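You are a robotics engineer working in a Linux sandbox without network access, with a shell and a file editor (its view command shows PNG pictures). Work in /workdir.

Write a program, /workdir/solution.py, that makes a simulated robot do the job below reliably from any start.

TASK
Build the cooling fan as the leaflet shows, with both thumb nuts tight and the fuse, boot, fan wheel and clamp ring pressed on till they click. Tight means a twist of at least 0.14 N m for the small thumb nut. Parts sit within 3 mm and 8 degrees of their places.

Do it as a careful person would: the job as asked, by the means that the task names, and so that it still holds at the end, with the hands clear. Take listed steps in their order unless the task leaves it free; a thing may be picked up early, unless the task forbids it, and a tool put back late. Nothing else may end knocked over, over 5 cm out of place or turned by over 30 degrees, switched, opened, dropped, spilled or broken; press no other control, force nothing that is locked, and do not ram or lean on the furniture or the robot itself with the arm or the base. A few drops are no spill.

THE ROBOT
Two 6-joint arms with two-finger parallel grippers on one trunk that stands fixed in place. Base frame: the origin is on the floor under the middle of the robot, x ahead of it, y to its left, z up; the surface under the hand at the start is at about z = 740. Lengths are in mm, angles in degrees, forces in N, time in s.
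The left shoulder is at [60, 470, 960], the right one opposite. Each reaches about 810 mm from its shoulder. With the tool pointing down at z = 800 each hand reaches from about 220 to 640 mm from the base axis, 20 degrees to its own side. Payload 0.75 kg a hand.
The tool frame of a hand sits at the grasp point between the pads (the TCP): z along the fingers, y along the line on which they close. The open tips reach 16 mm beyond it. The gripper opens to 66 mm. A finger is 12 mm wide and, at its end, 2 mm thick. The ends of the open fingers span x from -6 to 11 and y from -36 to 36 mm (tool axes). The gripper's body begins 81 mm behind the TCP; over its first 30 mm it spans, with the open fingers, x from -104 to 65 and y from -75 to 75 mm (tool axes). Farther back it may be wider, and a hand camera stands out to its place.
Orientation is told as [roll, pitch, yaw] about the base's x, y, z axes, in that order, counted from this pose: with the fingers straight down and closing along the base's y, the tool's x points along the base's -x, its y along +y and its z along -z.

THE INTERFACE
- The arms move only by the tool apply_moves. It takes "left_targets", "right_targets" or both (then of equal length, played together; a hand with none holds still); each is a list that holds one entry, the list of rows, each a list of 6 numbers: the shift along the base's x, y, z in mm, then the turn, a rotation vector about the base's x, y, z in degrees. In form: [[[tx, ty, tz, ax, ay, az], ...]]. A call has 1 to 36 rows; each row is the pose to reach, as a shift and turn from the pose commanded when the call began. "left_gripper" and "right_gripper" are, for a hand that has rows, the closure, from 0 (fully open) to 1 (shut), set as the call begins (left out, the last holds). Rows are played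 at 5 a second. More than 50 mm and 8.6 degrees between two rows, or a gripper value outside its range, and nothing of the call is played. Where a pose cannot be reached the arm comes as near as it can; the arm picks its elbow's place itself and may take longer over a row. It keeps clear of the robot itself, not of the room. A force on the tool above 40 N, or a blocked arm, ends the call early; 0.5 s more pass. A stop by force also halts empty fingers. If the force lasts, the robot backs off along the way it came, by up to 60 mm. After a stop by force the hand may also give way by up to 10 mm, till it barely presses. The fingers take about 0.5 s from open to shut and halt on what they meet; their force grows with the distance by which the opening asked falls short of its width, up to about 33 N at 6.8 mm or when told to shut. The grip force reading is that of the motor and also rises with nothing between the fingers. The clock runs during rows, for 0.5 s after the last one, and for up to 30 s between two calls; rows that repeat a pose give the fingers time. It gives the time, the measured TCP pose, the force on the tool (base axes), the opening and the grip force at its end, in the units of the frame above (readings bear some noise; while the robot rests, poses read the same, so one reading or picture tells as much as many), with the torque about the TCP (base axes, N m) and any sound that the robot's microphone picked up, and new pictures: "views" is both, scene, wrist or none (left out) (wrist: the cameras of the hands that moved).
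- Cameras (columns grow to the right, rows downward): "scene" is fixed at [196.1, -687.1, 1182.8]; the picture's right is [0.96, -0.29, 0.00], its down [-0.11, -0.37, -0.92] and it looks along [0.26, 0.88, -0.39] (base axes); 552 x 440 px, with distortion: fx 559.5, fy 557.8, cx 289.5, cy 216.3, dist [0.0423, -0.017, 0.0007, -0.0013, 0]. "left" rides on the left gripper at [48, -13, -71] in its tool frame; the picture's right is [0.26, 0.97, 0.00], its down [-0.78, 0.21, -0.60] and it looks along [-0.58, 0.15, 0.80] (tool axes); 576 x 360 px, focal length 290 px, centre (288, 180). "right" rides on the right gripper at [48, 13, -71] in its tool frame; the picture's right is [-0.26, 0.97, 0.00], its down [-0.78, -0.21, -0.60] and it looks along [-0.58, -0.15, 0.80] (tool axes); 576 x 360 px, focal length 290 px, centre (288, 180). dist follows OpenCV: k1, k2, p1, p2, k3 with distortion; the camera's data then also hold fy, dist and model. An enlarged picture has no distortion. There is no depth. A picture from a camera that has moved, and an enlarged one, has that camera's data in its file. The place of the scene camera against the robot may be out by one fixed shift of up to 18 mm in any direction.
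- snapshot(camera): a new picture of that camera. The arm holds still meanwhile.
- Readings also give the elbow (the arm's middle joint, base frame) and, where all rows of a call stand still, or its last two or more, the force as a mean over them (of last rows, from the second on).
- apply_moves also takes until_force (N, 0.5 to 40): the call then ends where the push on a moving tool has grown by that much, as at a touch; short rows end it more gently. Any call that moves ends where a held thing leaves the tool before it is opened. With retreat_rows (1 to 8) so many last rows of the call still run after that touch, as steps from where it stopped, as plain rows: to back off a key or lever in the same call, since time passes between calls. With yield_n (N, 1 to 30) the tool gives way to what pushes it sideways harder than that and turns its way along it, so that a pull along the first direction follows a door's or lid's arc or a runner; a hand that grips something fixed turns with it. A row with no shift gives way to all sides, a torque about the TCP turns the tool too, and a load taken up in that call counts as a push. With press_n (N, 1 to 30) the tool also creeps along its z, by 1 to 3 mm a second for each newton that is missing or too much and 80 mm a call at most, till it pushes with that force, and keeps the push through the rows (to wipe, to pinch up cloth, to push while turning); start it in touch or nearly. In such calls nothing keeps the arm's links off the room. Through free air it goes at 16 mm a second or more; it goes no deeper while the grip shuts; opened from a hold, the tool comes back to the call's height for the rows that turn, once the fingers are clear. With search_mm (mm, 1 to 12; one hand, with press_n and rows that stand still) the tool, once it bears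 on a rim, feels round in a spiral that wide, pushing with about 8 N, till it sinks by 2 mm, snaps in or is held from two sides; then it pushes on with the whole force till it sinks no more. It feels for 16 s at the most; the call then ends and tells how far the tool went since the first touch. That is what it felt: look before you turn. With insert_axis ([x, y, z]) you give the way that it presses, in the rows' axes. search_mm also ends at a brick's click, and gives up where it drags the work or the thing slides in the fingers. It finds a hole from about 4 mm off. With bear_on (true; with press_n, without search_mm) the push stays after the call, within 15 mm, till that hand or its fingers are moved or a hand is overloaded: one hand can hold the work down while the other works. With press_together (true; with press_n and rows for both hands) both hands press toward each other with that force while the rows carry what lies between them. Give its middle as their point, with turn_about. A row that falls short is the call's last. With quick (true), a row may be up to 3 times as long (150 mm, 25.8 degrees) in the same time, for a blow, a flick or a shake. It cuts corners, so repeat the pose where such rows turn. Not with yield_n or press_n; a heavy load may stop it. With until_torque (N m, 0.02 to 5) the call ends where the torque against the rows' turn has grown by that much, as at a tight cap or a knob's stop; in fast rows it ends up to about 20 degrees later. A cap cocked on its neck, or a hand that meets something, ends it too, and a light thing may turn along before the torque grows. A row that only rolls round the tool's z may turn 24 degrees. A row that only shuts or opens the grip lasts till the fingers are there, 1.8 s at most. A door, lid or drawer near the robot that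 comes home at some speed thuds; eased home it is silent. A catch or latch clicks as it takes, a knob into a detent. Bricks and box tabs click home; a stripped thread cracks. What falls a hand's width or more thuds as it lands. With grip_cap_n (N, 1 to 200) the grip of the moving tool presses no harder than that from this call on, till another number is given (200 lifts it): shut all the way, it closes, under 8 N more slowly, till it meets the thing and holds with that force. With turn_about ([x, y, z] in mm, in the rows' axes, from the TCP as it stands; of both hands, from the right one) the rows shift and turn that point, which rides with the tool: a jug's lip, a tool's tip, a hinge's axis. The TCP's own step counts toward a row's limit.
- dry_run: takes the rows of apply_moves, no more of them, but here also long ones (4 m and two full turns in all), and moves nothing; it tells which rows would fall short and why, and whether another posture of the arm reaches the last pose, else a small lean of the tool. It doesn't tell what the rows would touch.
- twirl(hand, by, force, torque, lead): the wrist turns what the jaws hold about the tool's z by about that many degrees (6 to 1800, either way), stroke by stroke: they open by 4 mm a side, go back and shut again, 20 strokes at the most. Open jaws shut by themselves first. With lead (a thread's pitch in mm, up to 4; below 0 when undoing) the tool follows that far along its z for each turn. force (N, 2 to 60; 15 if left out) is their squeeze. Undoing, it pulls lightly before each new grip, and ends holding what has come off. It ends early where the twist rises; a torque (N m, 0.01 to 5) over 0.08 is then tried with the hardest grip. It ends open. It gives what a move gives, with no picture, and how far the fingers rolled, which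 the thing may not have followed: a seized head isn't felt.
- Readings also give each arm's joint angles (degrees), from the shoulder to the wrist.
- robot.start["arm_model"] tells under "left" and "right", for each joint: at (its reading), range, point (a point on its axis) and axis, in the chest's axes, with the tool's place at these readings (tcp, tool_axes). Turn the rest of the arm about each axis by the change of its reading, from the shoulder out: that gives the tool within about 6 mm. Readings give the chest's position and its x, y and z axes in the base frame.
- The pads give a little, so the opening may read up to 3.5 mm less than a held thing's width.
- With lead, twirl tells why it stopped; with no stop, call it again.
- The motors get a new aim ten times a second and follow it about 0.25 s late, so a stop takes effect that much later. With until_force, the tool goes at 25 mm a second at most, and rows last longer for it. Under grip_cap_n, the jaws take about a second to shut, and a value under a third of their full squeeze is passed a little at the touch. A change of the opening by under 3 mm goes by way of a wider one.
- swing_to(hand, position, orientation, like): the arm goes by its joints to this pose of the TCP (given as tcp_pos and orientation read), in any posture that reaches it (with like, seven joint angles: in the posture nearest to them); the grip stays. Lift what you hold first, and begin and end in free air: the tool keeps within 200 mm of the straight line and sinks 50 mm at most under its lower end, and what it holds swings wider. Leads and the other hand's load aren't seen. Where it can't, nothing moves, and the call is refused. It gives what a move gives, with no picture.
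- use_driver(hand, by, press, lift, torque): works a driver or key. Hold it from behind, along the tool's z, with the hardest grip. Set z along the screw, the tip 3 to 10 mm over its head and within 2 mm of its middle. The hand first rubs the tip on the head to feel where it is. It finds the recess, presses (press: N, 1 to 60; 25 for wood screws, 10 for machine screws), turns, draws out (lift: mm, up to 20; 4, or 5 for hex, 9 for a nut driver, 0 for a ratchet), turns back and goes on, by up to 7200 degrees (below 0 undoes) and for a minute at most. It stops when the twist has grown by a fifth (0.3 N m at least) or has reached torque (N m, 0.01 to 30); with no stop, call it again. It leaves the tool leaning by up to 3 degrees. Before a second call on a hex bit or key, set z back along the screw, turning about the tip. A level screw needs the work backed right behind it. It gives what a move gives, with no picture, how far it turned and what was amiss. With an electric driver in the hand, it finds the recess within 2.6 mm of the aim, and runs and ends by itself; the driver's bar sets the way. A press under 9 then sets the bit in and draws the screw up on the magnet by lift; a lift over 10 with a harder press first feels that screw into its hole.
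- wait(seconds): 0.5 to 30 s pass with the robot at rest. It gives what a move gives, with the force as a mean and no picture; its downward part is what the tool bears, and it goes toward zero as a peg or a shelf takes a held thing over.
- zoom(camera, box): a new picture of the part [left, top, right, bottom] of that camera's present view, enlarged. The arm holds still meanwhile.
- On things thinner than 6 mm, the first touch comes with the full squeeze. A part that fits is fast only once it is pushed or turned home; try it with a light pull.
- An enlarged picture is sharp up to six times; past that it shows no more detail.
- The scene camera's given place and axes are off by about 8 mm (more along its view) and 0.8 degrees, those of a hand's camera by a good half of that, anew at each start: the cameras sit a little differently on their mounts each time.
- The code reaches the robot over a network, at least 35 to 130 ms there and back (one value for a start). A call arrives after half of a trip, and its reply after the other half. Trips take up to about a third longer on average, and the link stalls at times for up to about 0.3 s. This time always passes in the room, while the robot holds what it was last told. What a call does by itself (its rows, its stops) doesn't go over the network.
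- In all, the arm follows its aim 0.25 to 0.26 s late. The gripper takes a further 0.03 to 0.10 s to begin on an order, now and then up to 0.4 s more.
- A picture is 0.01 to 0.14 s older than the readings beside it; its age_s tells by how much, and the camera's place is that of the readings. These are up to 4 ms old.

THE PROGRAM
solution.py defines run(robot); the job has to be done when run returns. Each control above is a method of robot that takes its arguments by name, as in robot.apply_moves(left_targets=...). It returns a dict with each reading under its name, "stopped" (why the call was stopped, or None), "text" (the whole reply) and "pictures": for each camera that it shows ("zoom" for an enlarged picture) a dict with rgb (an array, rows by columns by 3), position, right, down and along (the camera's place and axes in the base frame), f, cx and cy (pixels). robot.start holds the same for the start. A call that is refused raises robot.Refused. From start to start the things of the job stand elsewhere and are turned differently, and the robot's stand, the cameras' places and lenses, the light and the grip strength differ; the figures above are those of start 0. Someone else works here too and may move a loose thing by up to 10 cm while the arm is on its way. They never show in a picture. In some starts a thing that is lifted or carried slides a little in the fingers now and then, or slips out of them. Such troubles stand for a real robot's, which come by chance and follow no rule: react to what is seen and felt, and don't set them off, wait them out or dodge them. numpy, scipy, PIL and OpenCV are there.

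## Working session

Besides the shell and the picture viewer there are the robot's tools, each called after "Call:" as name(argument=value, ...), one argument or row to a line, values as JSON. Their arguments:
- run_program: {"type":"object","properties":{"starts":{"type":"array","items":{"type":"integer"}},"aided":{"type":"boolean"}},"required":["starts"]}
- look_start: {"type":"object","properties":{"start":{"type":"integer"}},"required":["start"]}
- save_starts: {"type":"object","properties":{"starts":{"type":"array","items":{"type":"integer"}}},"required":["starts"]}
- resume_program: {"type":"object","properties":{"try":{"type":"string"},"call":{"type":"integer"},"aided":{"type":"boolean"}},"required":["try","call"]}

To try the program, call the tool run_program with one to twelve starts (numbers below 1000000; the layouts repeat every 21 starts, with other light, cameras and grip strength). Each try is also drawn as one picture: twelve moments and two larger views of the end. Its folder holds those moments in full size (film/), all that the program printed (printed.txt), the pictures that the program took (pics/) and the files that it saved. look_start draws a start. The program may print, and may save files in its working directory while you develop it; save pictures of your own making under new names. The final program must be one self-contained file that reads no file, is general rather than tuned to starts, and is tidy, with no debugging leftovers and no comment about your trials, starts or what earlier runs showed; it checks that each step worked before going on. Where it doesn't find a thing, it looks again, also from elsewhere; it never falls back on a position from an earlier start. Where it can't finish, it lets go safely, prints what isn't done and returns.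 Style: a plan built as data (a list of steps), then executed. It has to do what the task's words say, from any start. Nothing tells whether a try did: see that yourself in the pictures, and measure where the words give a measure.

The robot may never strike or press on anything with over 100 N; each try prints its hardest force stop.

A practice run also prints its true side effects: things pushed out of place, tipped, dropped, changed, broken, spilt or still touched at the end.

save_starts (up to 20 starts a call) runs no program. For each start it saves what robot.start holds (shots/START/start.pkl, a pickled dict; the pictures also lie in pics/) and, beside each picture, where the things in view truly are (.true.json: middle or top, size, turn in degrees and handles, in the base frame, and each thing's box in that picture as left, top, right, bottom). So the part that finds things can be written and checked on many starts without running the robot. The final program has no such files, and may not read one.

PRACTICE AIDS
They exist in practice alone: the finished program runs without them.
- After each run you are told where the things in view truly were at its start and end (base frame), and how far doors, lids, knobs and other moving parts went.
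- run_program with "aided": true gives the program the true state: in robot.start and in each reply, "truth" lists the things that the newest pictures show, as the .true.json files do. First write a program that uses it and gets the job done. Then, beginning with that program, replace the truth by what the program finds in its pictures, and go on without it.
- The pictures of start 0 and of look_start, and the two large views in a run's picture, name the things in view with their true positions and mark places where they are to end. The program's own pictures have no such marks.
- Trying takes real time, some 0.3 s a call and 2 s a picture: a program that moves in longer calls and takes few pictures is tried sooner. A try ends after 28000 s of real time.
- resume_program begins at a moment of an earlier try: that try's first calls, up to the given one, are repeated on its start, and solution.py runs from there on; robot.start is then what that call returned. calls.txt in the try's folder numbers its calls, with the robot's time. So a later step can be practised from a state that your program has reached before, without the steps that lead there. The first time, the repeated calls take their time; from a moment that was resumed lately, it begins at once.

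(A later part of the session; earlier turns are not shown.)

```bash
cd /workdir; cat src/75_take.py; cat dev/lib.py; cat dev/conf1.py; ls; ls runs 2>/dev/null | tail; cat lg.sh
```

```text
# ---------------------------------------------------------------------------
# Taking a part and putting it down
# ---------------------------------------------------------------------------

MOST_VAIN_TRIES = 5


def read_slot(part, pose, picture, screens):
    """Look for the slot on the ends of a fuse or boot. Gives how the part's frame has to be turned to suit what is seen."""
    x, y = (grid.ravel() for grid in np.meshgrid(*[np.linspace(-3.8, 3.8, 31)] * 2))
    other_end, correction = shift(2 * part.shape.middle[2] * UP) @ turn(0, 180, 0), np.eye(4)
    for end in (np.eye(4), other_end):
        points = apply(pose @ end, np.c_[x, y, x * 0 - 0.2])
        is_averted = angle_between((pose @ end)[:3, 2], points[0] - picture.eye) > 62
        if part.slot_seen or is_averted or not picture.shows(points, screens).all():
            continue
        light = picture.colours(points).max(1) + 4
        dark = np.clip(0.85 - light / np.median(light), 0, 0.3)
        if dark[np.hypot(x, y) < 3].mean() > 0.03:
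            part.slot_seen = True
            across, along = np.diag(np.cov([x, y], aweights=dark))
            return end @ turn(0, 0, 90 * (across > along))
        correction = end @ other_end
    return correction


def inspect(world, arm, part, reach):
    """Look closely at a loose part and note how it lies. Gives whether it is there."""
    pictures = world.look((arm, part.cloud, reach))

    def fitted(guess):
        known = Fit(guess.pose, information=loosened(guess.information, 1.5, 2))
        fits = [refit(world, part, pictures, reach, fused(known, rest)) for rest in world.grounded(guess)]
        return fits[-1] if fits[-1].score > fits[0].score - 0.07 else fits[0]

    fit = fitted(part)
    if is_doubtful(fit):
        fresh = fit_near(world, part.kind, spot_of(world, part), pictures, part)
        fresh = fitted(Part(part.kind, part.kind.twin(fresh.pose, part.pose))) if fresh.score else fresh
        if fresh.score > fit.score + 0.08:
            fit, part.slot_seen = fresh, False
    if fit.score > 0.36:
        part.pose, part.information = fit.pose, fit.information
        if part.kind.slotted:
            part.pose = part.pose @ read_slot(part, part.pose, pictures[0], world.screens(part))
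    return fit.score > 0.36


def keep_in_sight(world, arm, part, reach):
    if not inspect(world, arm, part, reach):
        world.lose(part)
        raise Trouble(f"the {part.kind.name} isn't where it was", 0.7)


def measure_load(world, arm, viewers):
    """See how the part sits in the hand, in which it may have slid or swung. Gives whether it was seen."""
    part, pads = arm.part, arm.pose @ PADS
    cloud = apply(arm.pose @ arm.held, part.shape.cloud)
    pictures = world.look(*[(viewer, np.vstack([cloud, cloud - 15 * UP]), 7) for viewer in viewers])
    information = sureness((1.2, 0.5 * len(viewers), 1), (1.5, 4, 1.5), arm.pose)
    fit = refit(world, part, pictures, 5, Fit(part.pose, information=information))
    if is_doubtful(fit):
        swung = [pads @ turn(0, angle, 0) @ inv(pads) @ part.pose for angle in range(-90, 91, 5)]
        turns = [pose for picture in pictures for _, pose in slide(part.shape, swung, picture, 10, 0.9, world.screens(part))[:3]]
        starts = [shift(pads[:3, 3] - (pose @ inv(part.pose) @ pads)[:3, 3]) @ pose for pose in turns]
        moved = best_fit(refit(world, part, pictures, 10, Fit(start, information=information / 6)) for start in starts)
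        fit = moved if moved.score > max(fit.score, SEEN) + 0.04 else fit
    if fit.score > 0.36:
        part.pose, arm.held = fit.pose, inv(arm.pose) @ fit.pose
    return fit.score > 0.36


def show_foot(world, arm):
    """Hold the foot of a fuse or boot up to the other hand's camera, to see how its slot runs."""
    viewer, part, options = arm.other, arm.part, []
    ways = np.array([turn(0, tilt, 0) @ turn(0, 0, spin) @ inv(arm.held) for tilt in (55, 70, 85) for spin in range(0, 360, 20)])
    for ahead, aside, azimuth in itertools.product((340, 420), (-90, 0, 90), range(10, 140, 20)):
        focus = apply(world.robot_base, (ahead, aside, 980))
        post, tools = aimed(viewer, focus, azimuth * arm.side, 0, 215), shift(focus) @ turn(0, 0, azimuth * arm.side) @ ways
        margins = np.minimum(joint_margin(arm.joints_for(tools)), min(joint_margin(viewer.joints_for(post)), 18))
        options += [(margin + tilt_of(tool @ arm.held) / 10 - norm(arm.joints_for(tool) - arm.joints) / 40, tool, post)
                    for margin, tool in zip(margins, tools) if margin > 2]
    for _, tool, post in sorted(options, key=lambda option: -option[0]):
        foot = apply(tool @ arm.held, 7 * spokes(1, 1))
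        if (viewer.view_from(post, FULL_WIDTH).shows(foot, [(arm.shape(), tool)]).all()
                and ball_gap(arm.balls(arm.joints_for(tool)), viewer.balls(viewer.joints_for(post))) > 35):
            travel(world, arm, arm.joints_for(tool))
            travel(world, viewer, viewer.joints_for(post), FULL_WIDTH, insist=False)
            world.pause()
            picture = viewer.zoom(part.cloud, 12)
            fit = refit(world, part, [picture], 12, Fit(part.pose, information=sureness(4, 3)))
            if fit.score > 0.3:
                arm.held = arm.held @ read_slot(part, fit.pose, picture, ())
            travel(world, viewer, home(viewer), insist=False)
            break
    part.needs_new_hold = not part.slot_seen


def reach_down(arm, tool):
    """Bring the open fingers around a part, ending early where they touch the bench."""
    arm.glide(backed(tool, 3.5), 5)
    free = arm.force[2]
    for _ in range(4):
        if arm.settle(tool @ PADS, PADS, 0.9, 1, np.array([1, 1, 0.8, 0.25, 0.25, 0.2])) < 0.9:
            break
        if arm.force[2] > min(free, 5) + 7:
            tool = shift(0, 0, (arm.pose @ PADS - tool @ PADS)[2, 3] + 0.5) @ tool
            arm.edge_toward(tool @ PADS, PADS, np.array([1, 1, 1, 0.25, 0.25, 0.2]))
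            break


def grasp(world, part, move):
    arm, pinch, planned = move.arm, move.hold.pinch, move.start @ move.hold.pose

    def start():
        return part.kind.twin(part.pose, move.start)

    def look(reach):
        keep_in_sight(world, arm, part, reach)
        change = norm(difference(start() @ move.hold.pose, planned) * (1, 1, 1, 0.7, 0.7, 0.7))
        if change > 14 or change > 2.5 and np.isinf(table_cost(arm, part.kind, move.hold, start(), world.obstacles(part))[0]):
            raise Trouble(f"the {part.kind.name} lies otherwise than it seemed", 0.4)

    part.vain_tries += 1
    if part.vain_tries > MOST_VAIN_TRIES:
        world.mistrust(part)
        raise Trouble(f"the {part.kind.name} can't be got hold of", 0)
    approach(world, arm, [backed(planned, HOVER), planned], FULL_WIDTH)
    for other in world.resting(part):
        if not other.fitted and arm.shape(move.opening).distance(apply(inv(planned), other.cloud)).min() < 9:
            inspect(world, arm, other, 8)
    look(14)
    arm.glide(backed(start() @ move.hold.pose, 18), width=move.opening)
    look(5)
    part.failed_grips.append(planned)
    reach_down(arm, start() @ move.hold.pose)
    arm.grip(0, grip_cap_n=6)
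    for _ in range(3):
        arm.grip(0, grip_cap_n=200)
        if arm.squeeze > 12:
            break
    if not -2.5 < arm.width - pinch.width < 0.4:
        arm.grip(move.opening)
        arm.glide(backed(arm.pose, HOVER))
        part.information = sureness(4, 6)
        keep_in_sight(world, arm, part, 20)
        raise Trouble(f"the fingers missed the {part.kind.name}")
    part.failed_grips.clear()
    part.used_holds.append(move.hold)
    held = inv(arm.pose) @ start()
    arm.part, arm.pinch, arm.held = part, pinch, shift(0, -apply(held, pinch.point)[1], 0) @ held
    part.needs_new_hold, part.vain_tries = False, 0


def draw_nearer(world, arm):
    """Slide a held part along the bench for as long as it is too far out to be lifted."""
    cloud, tool = world.obstacles(), arm.pose
    cloud, inward = cloud[cloud[:, 2] > arm.part.cloud[:, 2].min() + 4], heading(arm.shoulder[:3, 3] - tool[:3, 3])
    steps = [shift(apply(turn(0, 0, inward + swerve), (15, 0, 0.2))) for swerve in (0, -25, 25, -50, 50)]
    for _ in range(10):
        if arm.is_overloaded:
            tool = max(steps, key=lambda step: min(gap(arm.part.shape, step @ step @ tool @ arm.held, cloud)[1], 12)) @ tool
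            arm.follow(arm.joints_for(line_to(arm.pose, tool, 8)), touching=True)
    arm.part.pose = arm.pose @ arm.held


def pick(world, part, move):
    """Take a part and lift it, away from what stands beside it and pulling harder if it is stuck."""
    arm = move.arm
    grasp(world, part, move)
    draw_nearer(world, arm)
    others, start = world.obstacles(), arm.pose
    near = others[cKDTree(part.cloud[:, :2]).query(others[:, :2], distance_upper_bound=5)[0] < 5]
    beside = near[near[:, 2] > part.middle[2]]
    away = (part.middle - beside).sum(0) * (1, 1, 0) / max(len(beside), 1)
    arm.glide(shift(10 * UP + (4 * unit(away) if norm(away) > 5 and part.shape.radius < 20 else 0)) @ start, 6, touching=True)
    for pull in (8, 14, 20, 25, None):
        if arm.pose[2, 3] > start[2, 3] + 4.5:
            break
        if not pull:
            release(world, arm)
            raise Trouble(f"the {part.kind.name} is stuck", 2)
        arm.follow([arm.joints_for(shift(0, 0, 5) @ start)], touching=True, strain=arm.strain(arm.held, pull * UP))
    arm.glide(shift(0, 0, max(24, near[:, 2].max(initial=0) + 13 - part.cloud[:, 2].min())) @ arm.pose, 10)
    measure_load(world, arm, [arm])


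def wiggle(arm, push):
    """Shove the held part to and fro on its studs while bearing down on it."""
    forces = [(3 * x, 3 * y, -push) for x, y in ((1, 0), (-1, 0), (0, 1), (0, -1), (0, 0)) for _ in range(2)]
    arm.follow([arm.joints] * len(forces), touching=True, strain=np.array([arm.strain(arm.held, force) for force in forces]))


def lower(arm, goal, stride, force, threaded=False, astray=np.inf):
    """Lower the held part to a pose or till it clicks, in steps that keep it in line. Gives how far above the pose it ends."""
    push, width, had_clicked = 0.0, arm.width, arm.clicked
    while True:
        if arm.part and arm.width < width - 2:
            arm.part.needs_new_hold, arm.part.slot_seen = True, False
            raise Trouble(f"the {arm.part.kind.name} has turned in the fingers")
        miss = (goal - arm.pose @ arm.held)[:3, 3]
        is_astray = (threaded or push > 3) and norm(miss[:2]) > astray
        if -miss[2] < 0.5 or push > force or is_astray or (arm.clicked and not had_clicked):
            return -miss[2]
        step = min(2.5 if push else stride, -miss[2])
        if threaded and push > 3:
            wiggle(arm, push)
        else:
            aim = shift(*np.clip(miss[:2], -0.7, 0.7) * (push > 3), -miss[2] - step) @ goal
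            arm.edge_toward(aim, arm.held, np.array([1, 1, 0.6, 0.3, 0.3, 0.3]), threaded or push > 0, max(push - 1, 0))
        sunk = (goal - arm.pose @ arm.held)[2, 3] - miss[2]
        push = 1.3 * push + 1.5 if sunk < 0.3 * step else max(0.6 * push - 1.5, 0)


def release(world, arm):
    arm.part.pose, arm.part = arm.pose @ arm.held, None
    opening = arm.width + 7
    for _ in range(3):
        with contextlib.suppress(Stopped):
            arm.follow([arm.joints], touching=True)
            arm.grip(opening)
            break
    arm.glide(backed(arm.pose, HOVER), 12)


def put_down(world, arm, end):
    part, tool = arm.part, end @ inv(arm.held)
    approach(world, arm, [shift(0, 0, 28) @ tool, tool])
    measure_load(world, arm, [arm])
    if norm(rotvec(part.kind.twin(end, part.pose) @ inv(part.pose))) < 15:
        tool = part.kind.twin(end, part.pose) @ inv(arm.held)
    lowest = np.vstack([apply(tool @ arm.held, part.shape.cloud), apply(tool, arm.shape().cloud)])
    end = shift(0, 0, (ground(lowest) - lowest[:, 2]).max()) @ tool @ arm.held
    arm.glide(shift(0, 0, 3) @ end @ inv(arm.held), 6)
    lower(arm, shift(0, 0, -3) @ end, 2, 2)
    release(world, arm)
    part.pose, part.information = placed(end, np.r_[part.pose[:2, 3], end[2, 3]]), sureness(2, 3)
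    keep_in_sight(world, arm, part, 18)


def put_away(world, arm):
    """Put the held part down on a free spot, as nearly flat as it can be the way it sits in the hand."""
    part, middle = arm.part, apply(arm.held, arm.part.shape.middle)
    tools = np.array([shift(spot + UP * part.shape.radius) @ leaning(heading(spot - arm.shoulder[:3, 3]), lean) @ shift(-middle)
                      for spot in free_spots(world, part) for lean in range(-40, 51, 5)])
    topple = np.array([min(abs(tilt_of(tool @ arm.held) - abs(tilt)) for tilt in steady_tilts(part.kind)) for tool in tools])
    put_down(world, arm, tools[(posture_cost(arm, tools) + topple / 4).argmin()] @ arm.held)


def empty_hands(world, but=()):
    for arm in world.arms:
        if arm.part and arm.part not in but:
            put_away(world, arm)


def move_aside(world, part):
    """Bring a loose part to a free spot. Gives whether there was a way."""
    move = plan_move(world, part, None)
    if move:
        pick(world, part, move)
        put_down(world, move.arm, move.end)
    return bool(move)


def make_room(world, part):
    """Move a loose part that keeps the fingers from another one."""
    tree = cKDTree(part.cloud)
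    gaps = {other: tree.query(other.cloud)[0].min() for other in world.resting(part) if not other.fitted}
    if not any(move_aside(world, other) for other in sorted(gaps, key=gaps.get) if gaps[other] < 45):
        world.lose(part)
        raise Trouble(f"there is no way to take the {part.kind.name}", 3)
import glob,sys,pickle,time,os
sys.path.insert(0,'/workdir/dev')
import types
_m=types.ModuleType('sol'); sys.modules['sol']=_m
for _f in sorted(glob.glob('/workdir/src/*.py')): exec(compile(open(_f).read(),_f,'exec'),_m.__dict__)
globals().update({k:v for k,v in _m.__dict__.items() if not k.startswith('__')})
from views import grid,zooms
np.set_printoptions(precision=2,suppress=True,linewidth=200)
def rawcam(raw):
    T=np.eye(4); M=np.array([raw['right'],raw['down'],raw['along']]).T
    U,_,V=np.linalg.svd(M); T[:3,:3]=U@V; T[:3,3]=raw['position']; return T
def draw(pic,items,crop=None,up=1,gamma=1):
    im=(255*(pic.rgb/255.)**gamma).astype(np.uint8)
    if up!=1: im=cv2.resize(im,None,fx=up,fy=up,interpolation=cv2.INTER_CUBIC)
    px=None
    for it in items:
        sh,pose=it[:2]; col=it[2] if len(it)>2 else (255,0,255)
        d=trace(sh,pose,pic,it[3] if len(it)>3 else ())
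        P=(d.pixels+.5)*up-.5
        if px is None and len(P): px=P
        for p in P: cv2.circle(im,(int(p[0]*16),int(p[1]*16)),10,col,-1,cv2.LINE_AA,4)
    if crop and px is not None:
        c=((px.min(0)+px.max(0))/2); im=cv2.getRectSubPix(im,crop,(float(int(c[0]))+.5,float(int(c[1]))+.5))
    return im
def fitparams(make,P,free,views,prior,rounds=4,slop=1.0,pri=3.0,verbose=True,anchored=False):
    """views: list of [pose,[pictures]]"""
    P=dict(P)
    for it in range(rounds):
        sl=max(slop*0.55**it,.2)
        S=make(**P); D=[make(**{**P,k:P[k]+1e-5}) for k in free]
        n=len(free); H=np.eye(n)/pri**2; g=np.zeros(n); sc=[]
        for v in views:
            f=refine(S,v[0],v[1],prior,slop=max(sl,.5),anchor=v[2] if anchored else None); v[0]=f.pose; sc.append(f.score)
            A=np.zeros((6+n,6+n)); A[:6,:6]=prior; b=np.zeros(6+n)
            if anchored: b[:6]=prior@difference(v[2],v[0])
            for pic in v[1]:
                d=trace(S,v[0],pic)
                if len(d.points)<6: continue
                s=pic.scale(apply(v[0],d.points.mean(0))); wh,st=edges_near(pic,d,int(np.clip(3*sl*s,4,40)))
                _,J=pixel_rates(pic,v[0],d); eye=apply(inv(v[0]),pic.eye)
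                K=np.array([((Dk.outline(eye)[0][d.index]-d.points)@v[0][:3,:3].T*J[:,:3]).sum(1)/1e-5 for Dk in D]).T
                J=np.c_[J,K]; noise=np.hypot(.6,.1*s)
                o=st**2*np.exp(-.5*wh**2/(noise**2+(sl*s)**2)); w=np.minimum(d.spans/6,1)*np.where(d.contour,1,.5)*o.sum(1)/(o.sum(1)+.15)/noise**2
                A+=(J.T*w)@J; b+=(J.T*w)@((o*wh).sum(1)/(o.sum(1)+1e-9))
            M=A[6:,:6]@np.linalg.inv(A[:6,:6]); H+=A[6:,6:]-M@A[:6,6:]; g+=b[6:]-M@b[:6]
        dp=np.linalg.solve(H,g)
        for k,x in zip(free,dp): P[k]+=x
    sd=np.sqrt(np.diag(np.linalg.inv(H)))
    if verbose: print('scores',np.array(sc)); print(', '.join('%s=%.3f(%.2f)'%(k,P[k],s) for k,s in zip(free,sd)))
    return P
def runlog(run): return pickle.load(open(f'/workdir/runs/{run}/log.pkl','rb'))
import json
def truths(s):
    out=[]
    for k in range(s%21,40,21):
      for f in glob.glob(f'/workdir/shots/{k}/pics/*.true.json'):
        d=json.load(open(f)); d=d if isinstance(d,list) else d.get('things',d)
        for t in d:
            if not any(o['name']==t['name'] and norm(np.subtract(o['centre'],t['centre']))<8 for o in out): out.append(t)
    return out
exec(open('/workdir/dev/truth.py').read())
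SHAPES={n:k.shape for n,k in NAMES.items()}
class FakeRobot:
    def __init__(s,start=0): s.start=pickle.load(open(f'/workdir/shots/{start}/start.pkl','rb'))
def fakeworld(layout):
    w=World(FakeRobot(layout)); T=truths(layout); w.place_kit(true_kit(T)); w.parts=true_parts(T)
    for a in w.arms: a.joints=home(a)
    return w
def unslim(d): return Picture(dict(rgb=d['rgb'],f=d['focal'],cx=d['centre'][0]+.5,cy=d['centre'][1]+.5),d['camera'])
def loadviews(f):
    pose,L=pickle.load(open(f,'rb')); return pose,[unslim(d) for d in L]
import inspect as _insp
def defaults(f): return {k:v.default for k,v in _insp.signature(f).parameters.items()}
def loadsurvey(s):
    D=pickle.load(open(sorted(glob.glob(f'/workdir/runs/*_start{s}/survey.pkl'))[-1],'rb')); P=[]
    for d in D['pics']:
        d['rgb']=cv2.imdecode(d['rgb'],1); p=unslim(d); p.screens=[(fingers(66.0),d['scr'][0]),(hand_shape(66.0,-d['side']),d['scr'][1])]; P.append(p)
    w=World(FakeRobot(0)); w.place_kit(inv(D['state']['base']))
    return w,P,true_parts(truths(s))
def recs(run):
    f=open(f'/workdir/runs/{run}/rec.pkl','rb'); R=[]
    while True:
        try: R.append(pickle.load(f))
        except EOFError: return R
def unslim(d):
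    rgb=d['rgb'] if d['rgb'].ndim==3 else cv2.imdecode(d['rgb'],1)
    return Picture(dict(rgb=rgb,f=d['focal'],cx=d['centre'][0]+.5,cy=d['centre'][1]+.5),d['camera'])
def world_of(st):
    w=World(FakeRobot(0)); K={k.name:k for k in KIT}
    w.place_base(st['fan']); w.robot_base=st['base']; w.parts=[Part(K[n],**{k:v for k,v in d.items() if k in Part.__dataclass_fields__}) for n,d in st['parts']]; w.last_seen={K[k]:v for k,v in st['last_seen'].items()}
    for a,(d,i,j) in zip(w.arms,st['arms']):
        a.__dict__.update(d); a.part=None if i is None else w.parts[i]; a.pinch=a.part and a.part.kind.pinches[j]
    return w
def loadfit(run,n):
    D=pickle.load(open(f'/workdir/runs/{run}/o/{n:03d}.pkl','rb')); w=world_of(D['state']); P=[unslim(d) for d in D['pics']]
    for p in P:
        a=min(w.arms,key=lambda a:norm((a.pose@a.mount)[:3,3]-p.eye)); p.screens=a.screens(p.camera); p.arm=a
    return w,(w.parts[D['part']] if D['part'] is not None else None),P,D
def scatter(panels,cols=3,out='/tmp/a.png',W=420,H=300):
    """panels: (title,[(x,y,colour),...])"""
    ims=[]
    for title,sets in panels:
        im=np.full((H,W,3),255,np.uint8); X=np.concatenate([np.ravel(s[0]) for s in sets]); Y=np.concatenate([np.ravel(s[1]) for s in sets])
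        x0,x1,y0,y1=X.min(),X.max()+1e-6,Y.min(),Y.max()+1e-6; f=lambda x,y:(int(40+(x-x0)/(x1-x0)*(W-50)),int(H-22-(y-y0)/(y1-y0)*(H-45)))
        for lo,hi,ax in((x0,x1,0),(y0,y1,1)):
            st=10**np.floor(np.log10((hi-lo)/2)); st*=2 if (hi-lo)/st>10 else 1
            for v in np.arange(np.ceil(lo/st),hi/st)*st:
                a,b=(f(v,y0),f(v,y1)) if ax==0 else (f(x0,v),f(x1,v)); cv2.line(im,a,b,(225,)*3); cv2.putText(im,'%g'%round(v,3),(a[0]-10,H-6) if ax==0 else (2,a[1]+3),0,.35,(0,0,0))
        for x,y,c in sets:
            for a,b in zip(np.ravel(x),np.ravel(y)): cv2.circle(im,f(a,b),2,c[::-1],-1)
        cv2.putText(im,title,(45,14),0,.45,(0,0,0)); ims.append(im)
    ims+=[ims[0]*0]*(-len(ims)%cols); cv2.imwrite(out,np.vstack([np.hstack(ims[i:i+cols]) for i in range(0,len(ims),cols)]))
def lastrun(r):
    P=np.vstack([r['q0'],r['path']]); out=np.zeros(6)
    for j in range(6):
        d=np.diff(P[:,j])[::-1]; d=d[abs(d)>1e-9]
        if len(d): s=np.sign(d[0]); k=np.argmax(np.r_[np.sign(d)!=s,True]); out[j]=d[:k].sum()
    return out
def rawpic(run,call):
    d=f'/workdir/runs/{run}'; C=[int(l.split()[0]) for l in open(d+'/calls.txt') if l.split()[-1] in('zoom','snapshot')]
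    F=sorted((f for f in glob.glob(d+'/pics/*.png') if int(os.path.basename(f).split('_')[0])>0),key=lambda f:int(os.path.basename(f).split('_')[0]))
    f=F[C.index(call)-len(C)]; J=json.load(open(f[:-4]+'.json')); J['rgb']=cv2.imread(f)[...,::-1]; return J
def ckpt(run,call):
    t=float([l for l in open(f'/workdir/runs/{run}/calls.txt') if l.split()[0]==str(call)][0].split()[1])
    for f in sorted(glob.glob('/workdir/ckpt/*.pkl'),key=lambda f:abs(float(os.path.basename(f).split('_')[0])-t)):
        st,tag,n=pickle.load(open(f,'rb'))
        if n==call: return world_of(st)
def survey(run,n=None):
    D=pickle.load(open(sorted(glob.glob(f'/workdir/runs/{run}/survey{n or "*"}.pkl'),key=os.path.getmtime)[0],'rb')); P=[]; w=world_of(D['state'])
    for d in D['pics']:
        p=unslim(d); side=1 if (inv(d['scr'][0])@d['camera'])[1,3]<0 else -1; p.screens=[(fingers(66.0),d['scr'][0]),(hand_shape(66.0,-side),d['scr'][1])]; P.append(p)
    return w,P
def crops(items,mm=16,size=300,cols=4,gamma=.6,k=0):
    ims=[];lab=[]
    for run,ns in items:
        for n in ns:
            d=pickle.load(open(f'/workdir/runs/{run}/o/{n:03d}.pkl','rb'))
            for e in (d['pics'] if k is None else d['pics'][k:k+1]):
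                e['rgb']=cv2.imdecode(e['rgb'],1); p=unslim(e); kind=[x for x in KIT if x.name==d['kind']][0]
                m=apply(d['after'],kind.shape.middle); c=p.project(m); r=int(p.scale(m)*mm)
                im=cv2.getRectSubPix(p.rgb,(2*r,2*r),(float(c[0]),float(c[1])))
                ims.append(cv2.resize((255*(im/255.)**gamma).astype(np.uint8),(size,size),interpolation=cv2.INTER_CUBIC)); lab.append(run[9:]+' %d'%n)
    grid(ims,cols,'/tmp/a.png',lab,1)
def fitpics(run,n):
    d=pickle.load(open(f'/workdir/runs/{run}/o/{n:03d}.pkl','rb')); P=[]
    for e in d['pics']:
        e['rgb']=cv2.imdecode(e['rgb'],1); P.append(unslim(e))
    return d,P
from lib import *
import lib
S=lib._m
def rebuilt(run,n,calls,k=0):
    w,_=survey(run,n); a=w.arms[k]; R={r['n']:r for r in recs(run)}; P=[]
    for c in calls:
        a.joints=R[max(m for m in R if m<c and R[m]['arm']==a.name)]['q1']; a.forget(300)
        Q=[a.picture(rawpic(run,c-1)),a.picture(rawpic(run,c))]; w.take_bearings(a,Q); P.append(Q[1])
    return w,P
def verbose():
    ov,oro,osl=S.verified,S.rocked,S.slide
    def v(shape,pose,floor,first,pics,scr):
        f=ov(shape,pose,floor,first,pics,scr); print('   verified',round(f.score,2),apply(f.pose,shape.middle).round(),round(tilt_of(f.pose)),round(heading(f.pose[:3,0]))); return f
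    def r(shape,pose,pic,scr):
        f=oro(shape,pose,pic,scr); print('  rocked', round(tilt_of(pose)),round(heading(pose[:3,0])),'->',round(f.score,2),round(colour_match(shape,f.pose,pic,scr),2),apply(f.pose,shape.middle).round(),round(tilt_of(f.pose)),round(heading(f.pose[:3,0]))); return f
    def sl(shape,*a,**k):
        r=osl(shape,*a,**k)
        if k.get('peaks'): print(' slide',[(round(m,2),round(colour_match(shape,p,a[1],[]),2),round(heading(p[:3,1]))) for m,p in r[:3]])
        return r
    S.verified,S.rocked,S.slide=v,r,sl
if __name__=='__main__':
    w,P=rebuilt('042_start17',345,(309,313)); verbose()
    print(fit_near(w,SILVER,np.array((3,376,-12.)),P).score)
__pycache__
build.sh
ckpt
dev
dg.sh
lg.sh
mont.py
ov.py
pics
runs
shots
show_true.py
solution.py
src
start0
tw.sh
045_start81
046_start74
047_start101
047_start103
047_start104
047_start85
047_start86
047_start88
047_start89
047_start93
#!/bin/sh
# lg.sh RUN_startS [FROM TO]: without range the main events, with it all lines of these calls
f=/workdir/runs/$1/log.txt
if [ -z "$2" ]; then grep -E '^\[[0-9 ]+\] (TROUBLE|LOST|BASE|GIVING|BUILT|END|TAMP|NUTS|DRAG|PLAN NONE|STEP|FEEL|STROKES|FOUND|CONFIRM)|TEXT' $f | grep -v "\['stops so far[^']*'\]" | sed -E "s/STEP ([0-9]+) .*/S\1/; s/FOUND.*MISSING/MISSING/; s/'carry_out', 'action', //; s/ +TEXT apply_moves//; s/^\[([0-9]+) [0-9]+ [0-9]+\]/\1/; s/TROUBLE (Trouble|Stopped)//" | cut -c1-150 | head -${N:-60} | tr '\n' '|'; echo
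else awk -v a=$2 -v b=$3 '{n=substr($1,2)+0; if(n>=a&&n<=b)print}' $f | grep -v -E "stops so far[^']*'\]|${X:-bearings}" | sed -E 's/^\[([0-9]+) [0-9]+ [0-9]+\]/\1/; s/ +/ /g; s/\[ /[/g; s/\. /  /g; s/ +/ /g' | cut -c1-200 | head -${N:-90}; fi
```

```bash
cd /workdir; cat src/65_plan.py
```

```text
# ---------------------------------------------------------------------------
# Choosing arms and holds, with stops on the table where a part has to be turned or handed over
# ---------------------------------------------------------------------------

HOVER = 42.0
STOP_COST = 9.0


@dataclass(eq=False)
class Hold:
    """The pose of the tool in a part's frame."""
    pose: np.ndarray
    pinch: Pinch


@dataclass
class Move:
    """An arm takes a part at start and leaves it at end, which is its seat or a stop on the way."""
    arm: Arm
    hold: Hold
    start: np.ndarray
    end: np.ndarray
    opening: float
    is_last: bool
    let_go: float


@dataclass
class Step:
    """A step of the plan; its action is called till it tells that the step is done.

    A part goes down past some heights over its seat at which it may catch, pushed with up to force.
    What it goes onto may have some mm of play. It may slide the last mm by itself, or it may have to click.
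    """
    task: str
    action: callable
    kind: Kind = None
    seat: np.ndarray = None
    gates: tuple = ()
    force: float = 0.0
    play: float = 0.0
    slides: float = 0.0
    clicks: bool = False
    optional: bool = False


@functools.lru_cache(maxsize=None)
def holds_of(kind, phase):
    return [Hold(shift(pinch.point) @ turn(pinch.roll, 0, 0) @ leaning(azimuth, lean) @ shift(pinch.offset) @ inv(PADS), pinch)
            for pinch in kind.pinches for azimuth in pinch.azimuths for lean in np.arange(-180 + phase, 180, 5)]


def backed(tool, distance):
    """Tool poses drawn back, halfway between straight up and along the fingers."""
    tool = np.array(tool)
    tool[..., :3, 3] += unit(UP - tool[..., :3, 2]) * distance
    return tool


def posture_cost(arm, tools):
    """How awkward tool poses are for an arm; infinite where they are out of its range."""
    joints = arm.joints_for(tools)
    margin = joint_margin(joints)
    cost = (np.maximum(19 - margin, 0) / 9) ** 2 + np.maximum(7 - margin, 0) ** 2 / 3
    cost += (np.maximum(55 - joints[..., 2], 0) / 18) ** 2 + (joints[..., 3] / 90) ** 2 + (joints[..., 5] / 150) ** 2
    lean = np.degrees(np.arccos(np.clip(-tools[..., 2, 2], -1, 1)))
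    cost += (lean / 42) ** 3 + (np.degrees(tools[..., 2, 1]) / 15) ** 2
    return np.where(margin > 2, cost, np.inf)


def overload(arm, kind, tools):
    """By how many degrees of sag a part's weight would take the shoulder past what it lifts with ease."""
    lever = np.linalg.norm(tools[:, :2, 3] - arm.shoulder[:2, 3], axis=1) / 1000
    return np.maximum(SAG[1] * outreach(arm.joints_for(tools)) + kind.weight * lever / STIFFNESS[1] - MOST_SAG, 0)


def imbalance(kind, hold, pose):
    """How hard a part's weight would try to swing it in the fingers, beyond what they bear with ease."""
    lever = pose[:2, :3] @ (kind.shape.cloud.mean(0) - hold.pinch.point)
    return kind.weight * max(norm(lever) - 20, 0)


def crowding(room):
    return np.inf if room < 0.3 else max(4 - room, 0) ** 2 / 2


def hand_gaps(arm, width, tools, cloud):
    return np.min([gap(arm.shape(min(width, FULL_WIDTH)), tool, cloud) for tool in tools], 0)


@functools.lru_cache(maxsize=None)
def hold_cost(kind, hold, side):
    """What speaks against a hold, wherever the part is."""
    cloud = apply(inv(hold.pose), kind.shape.cloud)
    if hand_shape(hold.pinch.width + 0.6, side).distance(cloud).min() < 0.1:
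        return np.inf
    return hold.pinch.cost + crowding(hand_shape(hold.pinch.width + 9, side).distance(cloud).min() + 2.5)


def table_cost(arm, kind, hold, pose, cloud):
    """The cost of taking or leaving a part that rests at a pose, and the opening to do it with."""
    tools = [backed(pose @ hold.pose, distance) for distance in (0, 5, 12, 25, HOVER)]
    options, trunk = [], min(trunk_gap(arm, joints) for joints in arm.joints_for(tools)) / 4 + 3
    if pose[2, 3] > 60 and gap(arm.shape(hold.pinch.width), tools[0], cloud)[1] < 0.2:
        return np.inf, 0
    for spare in (14, 8):
        floor, room = hand_gaps(arm, hold.pinch.width + spare, tools, cloud)
        own = hand_gaps(arm, hold.pinch.width + spare, tools[1:3], apply(pose, kind.shape.cloud))[1]
        body = apply(tools[0], arm.shape().cloud[arm.shape().cloud[:, 2] < -30])
        room = min(room, trunk, own + 1, floor + 3, (body[:, 2] - ground(body, 5)).min() - 4)
        options.append((crowding(room) + (14 - spare) / 4, hold.pinch.width + spare))
        if options[0][0] < 1.5:
            break
    return min(options)


def seat_cost(arm, hold, seat, step, cloud):
    """The cost of lowering a part, letting go and drawing back, and how far above its seat to let go."""
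    width, options = hold.pinch.width, [(np.inf, 0)]
    heights = np.arange(0, step.gates[0] + 9, 4.0)
    rooms = np.minimum.accumulate([min(gap(arm.shape(width), shift(0, 0, z) @ seat @ hold.pose, cloud)) for z in heights[::-1]])
    for z, room in zip(heights, rooms[::-1]):
        early = z * (2 if step.clicks else 0.25)
        if z <= step.slides and early + crowding(room + 1) < min(options)[0]:
            away = [backed(shift(0, 0, z) @ seat @ hold.pose, distance) for distance in (0, 6, 14, 26, HOVER)]
            options.append((early + crowding(min(room, *hand_gaps(arm, width + 4, away, cloud) + 1) + 1), z))
    return min(options)


def free_spots(world, part):
    """Some places on the bench with room for a part."""
    others, radius = world.obstacles(part), part.shape.radius
    others = others[others[:, 2] > ground(others) + 1][::4, :2]
    spots = np.array([(x, y, 0) for x in range(-300, 81, 20) for y in range(-380, 381, 20)], float)
    spots[:, 2] = ground(spots)
    ahead, aside = apply(inv(world.robot_base), spots)[:, :2].T
    level = ground(spots, radius + 12) == ground(spots, -radius - 12)
    free = cKDTree(others).query(spots[:, :2])[0] - radius
    merit = np.where(level & (free > 12) & (ahead > 270), 2 * np.minimum(free, 60), -1e6)
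    chosen = {int(np.argmax(merit - np.hypot(ahead - x, aside - y))) for x, y in ((330, 0), (420, 0), (400, 200), (400, -200))}
    return spots[sorted(chosen)]


def steady_tilts(kind):
    return [tilt for tilt in kind.tilts if (kind, tilt) != (ROTOR, 0)]


def stops(world, part):
    """Poses in which a part may be put down."""
    kind = part.kind
    return [kind.lying(spot, yaw, tilt) for spot in free_spots(world, part) for tilt in steady_tilts(kind)
            for yaw in range(0, 360 // (kind.spins if tilt % 180 == 0 else 1), 30)]


def plan_move(world, part, step, phase=0.0):
    """The first move of the cheapest way to bring a part to its seat; without a step, to bring it out of the way.

    If there is none, leans of the hand between the usual ones are tried, by a phase in degrees.
    """
    kind, holder = part.kind, world.holder(part)
    twins = kind.twins[:kind.spins] if part.has_a_top else kind.twins
    holds = holds_of(kind, phase) + ([Hold(inv(holder.held), holder.pinch)] if holder else [])
    level = turn(0, 0, heading(part.pose[:3, 2])) @ turn(0, tilt_of(part.pose), 0)
    ends = [stop for stop in stops(world, part) if step or norm(stop[:2, 3] - part.pose[:2, 3]) > 90]
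    places = np.array([kind.twin(part.pose, level), *([world.base @ step.seat] if step else []), *ends])
    grips, seat = twins[:, None] @ np.array([hold.pose for hold in holds]), 1 if step else None
    goals = [seat] if step else [index + 1 for index, end in enumerate(ends) if abs(tilt_of(end) - tilt_of(ends[0])) < 1]
    cloud = world.obstacles(part)

    # The cost of each (place, arm, hold, twin) by reach alone; room is checked once it is on the cheapest way.
    costs, openings = np.full((len(places), 2, len(holds), len(twins)), np.inf, np.float32), {}
    for index, place in enumerate(places):
        tools = (place @ grips).swapaxes(0, 1)
        likely = tools[..., 2, 2] < (-0.25 if index == seat else -0.5)
        likely &= abs(tools[..., 2, 1]) < (0.75 if index == 0 else 0.25)
        tools = tools[likely]
        above = shift(0, 0, step.gates[0] + 15) @ tools if index == seat else backed(tools, HOVER)
        for number, arm in enumerate(world.arms):
            costs[index, number][likely] = np.maximum(posture_cost(arm, tools), posture_cost(arm, above))
            costs[index, number][likely] += overload(arm, kind, tools) * (30 if index == seat else 100)
    if holder:
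        present = 0, world.arms.index(holder), len(holds) - 1, 0
        costs[0] = costs[:, 1 - present[1], -1] = np.inf
        costs[present] = openings[present] = 0
        costs[1, :, -1] += np.inf if part.needs_new_hold else 0
    cheapest = costs.min(3).reshape(len(places), -1)

    def check(index, number, hold, twin):
        arm, pose, opening = world.arms[number], places[index] @ twins[twin], 0
        cost = hold_cost(kind, holds[hold], arm.side) if hold < len(holds_of(kind, phase)) else 0
        if np.isinf(cost):
            costs[:, number, hold] = np.inf
        elif index == seat:
            extra, opening = seat_cost(arm, holds[hold], pose, step, cloud)
            cost += extra + 5 * part.used_holds.count(holds[hold])
        else:
            extra, opening = table_cost(arm, kind, holds[hold], pose, cloud)
            tool = pose @ holds[hold].pose
            cost = cost / 2 + extra + imbalance(kind, holds[hold], pose) / 3
            cost += sum(4 for failed in part.failed_grips if index == 0 and norm(difference(tool, failed)) < 20)
        costs[index, number, hold, twin] += cost
        cheapest[:, number * len(holds) + hold] = costs[:, number, hold].min(1)
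        openings[index, number, hold, twin] = opening

    for _ in range(3000):
        way = cheapest_way(cheapest, goals)
        if not way:
            break
        keys = [(index, *divmod(choice, len(holds))) for index, choice in way]
        keys = [(*key, int(costs[key].argmin())) for key in keys]
        unchecked = [key for key in keys if key not in openings]
        if not unchecked:
            start, end = (places[index] @ twins[twin] for index, _, _, twin in keys[:2])
            (_, number, hold, _), is_last = keys[0], keys[1][0] == seat
            return Move(world.arms[number], holds[hold], start, end, openings[keys[0]], is_last, openings[keys[1]])
        for key in set(unchecked):
            check(*key)
    return plan_move(world, part, step, phase + 1.25) if phase < 3 and not holder else None


def cheapest_way(costs, goals):
    """The (place, choice) pairs of up to four moves from place 0 to one of some goals, by costs[place, choice]."""
    reached = np.where(np.arange(len(costs)) == 0, 0, np.inf)
    trail, best, way = [], np.inf, []
    for _ in range(4):
        carrying = reached[:, None] + costs
        leaving = carrying.min(0) + costs
        trail.append((carrying.argmin(0), leaving.argmin(1)))
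        reached = leaving.min(1) + STOP_COST
        place = min(goals, key=reached.__getitem__)
        if reached[place] < best:
            best, way = reached[place], []
            for sources, choices in trail[::-1]:
                choice = int(choices[place])
                way = [(int(sources[choice]), choice), (place, choice), *way]
                place = way[0][0]
        reached[[0, *goals]] = np.inf
        if best <= reached.min() + STOP_COST:
            break
    return way
```

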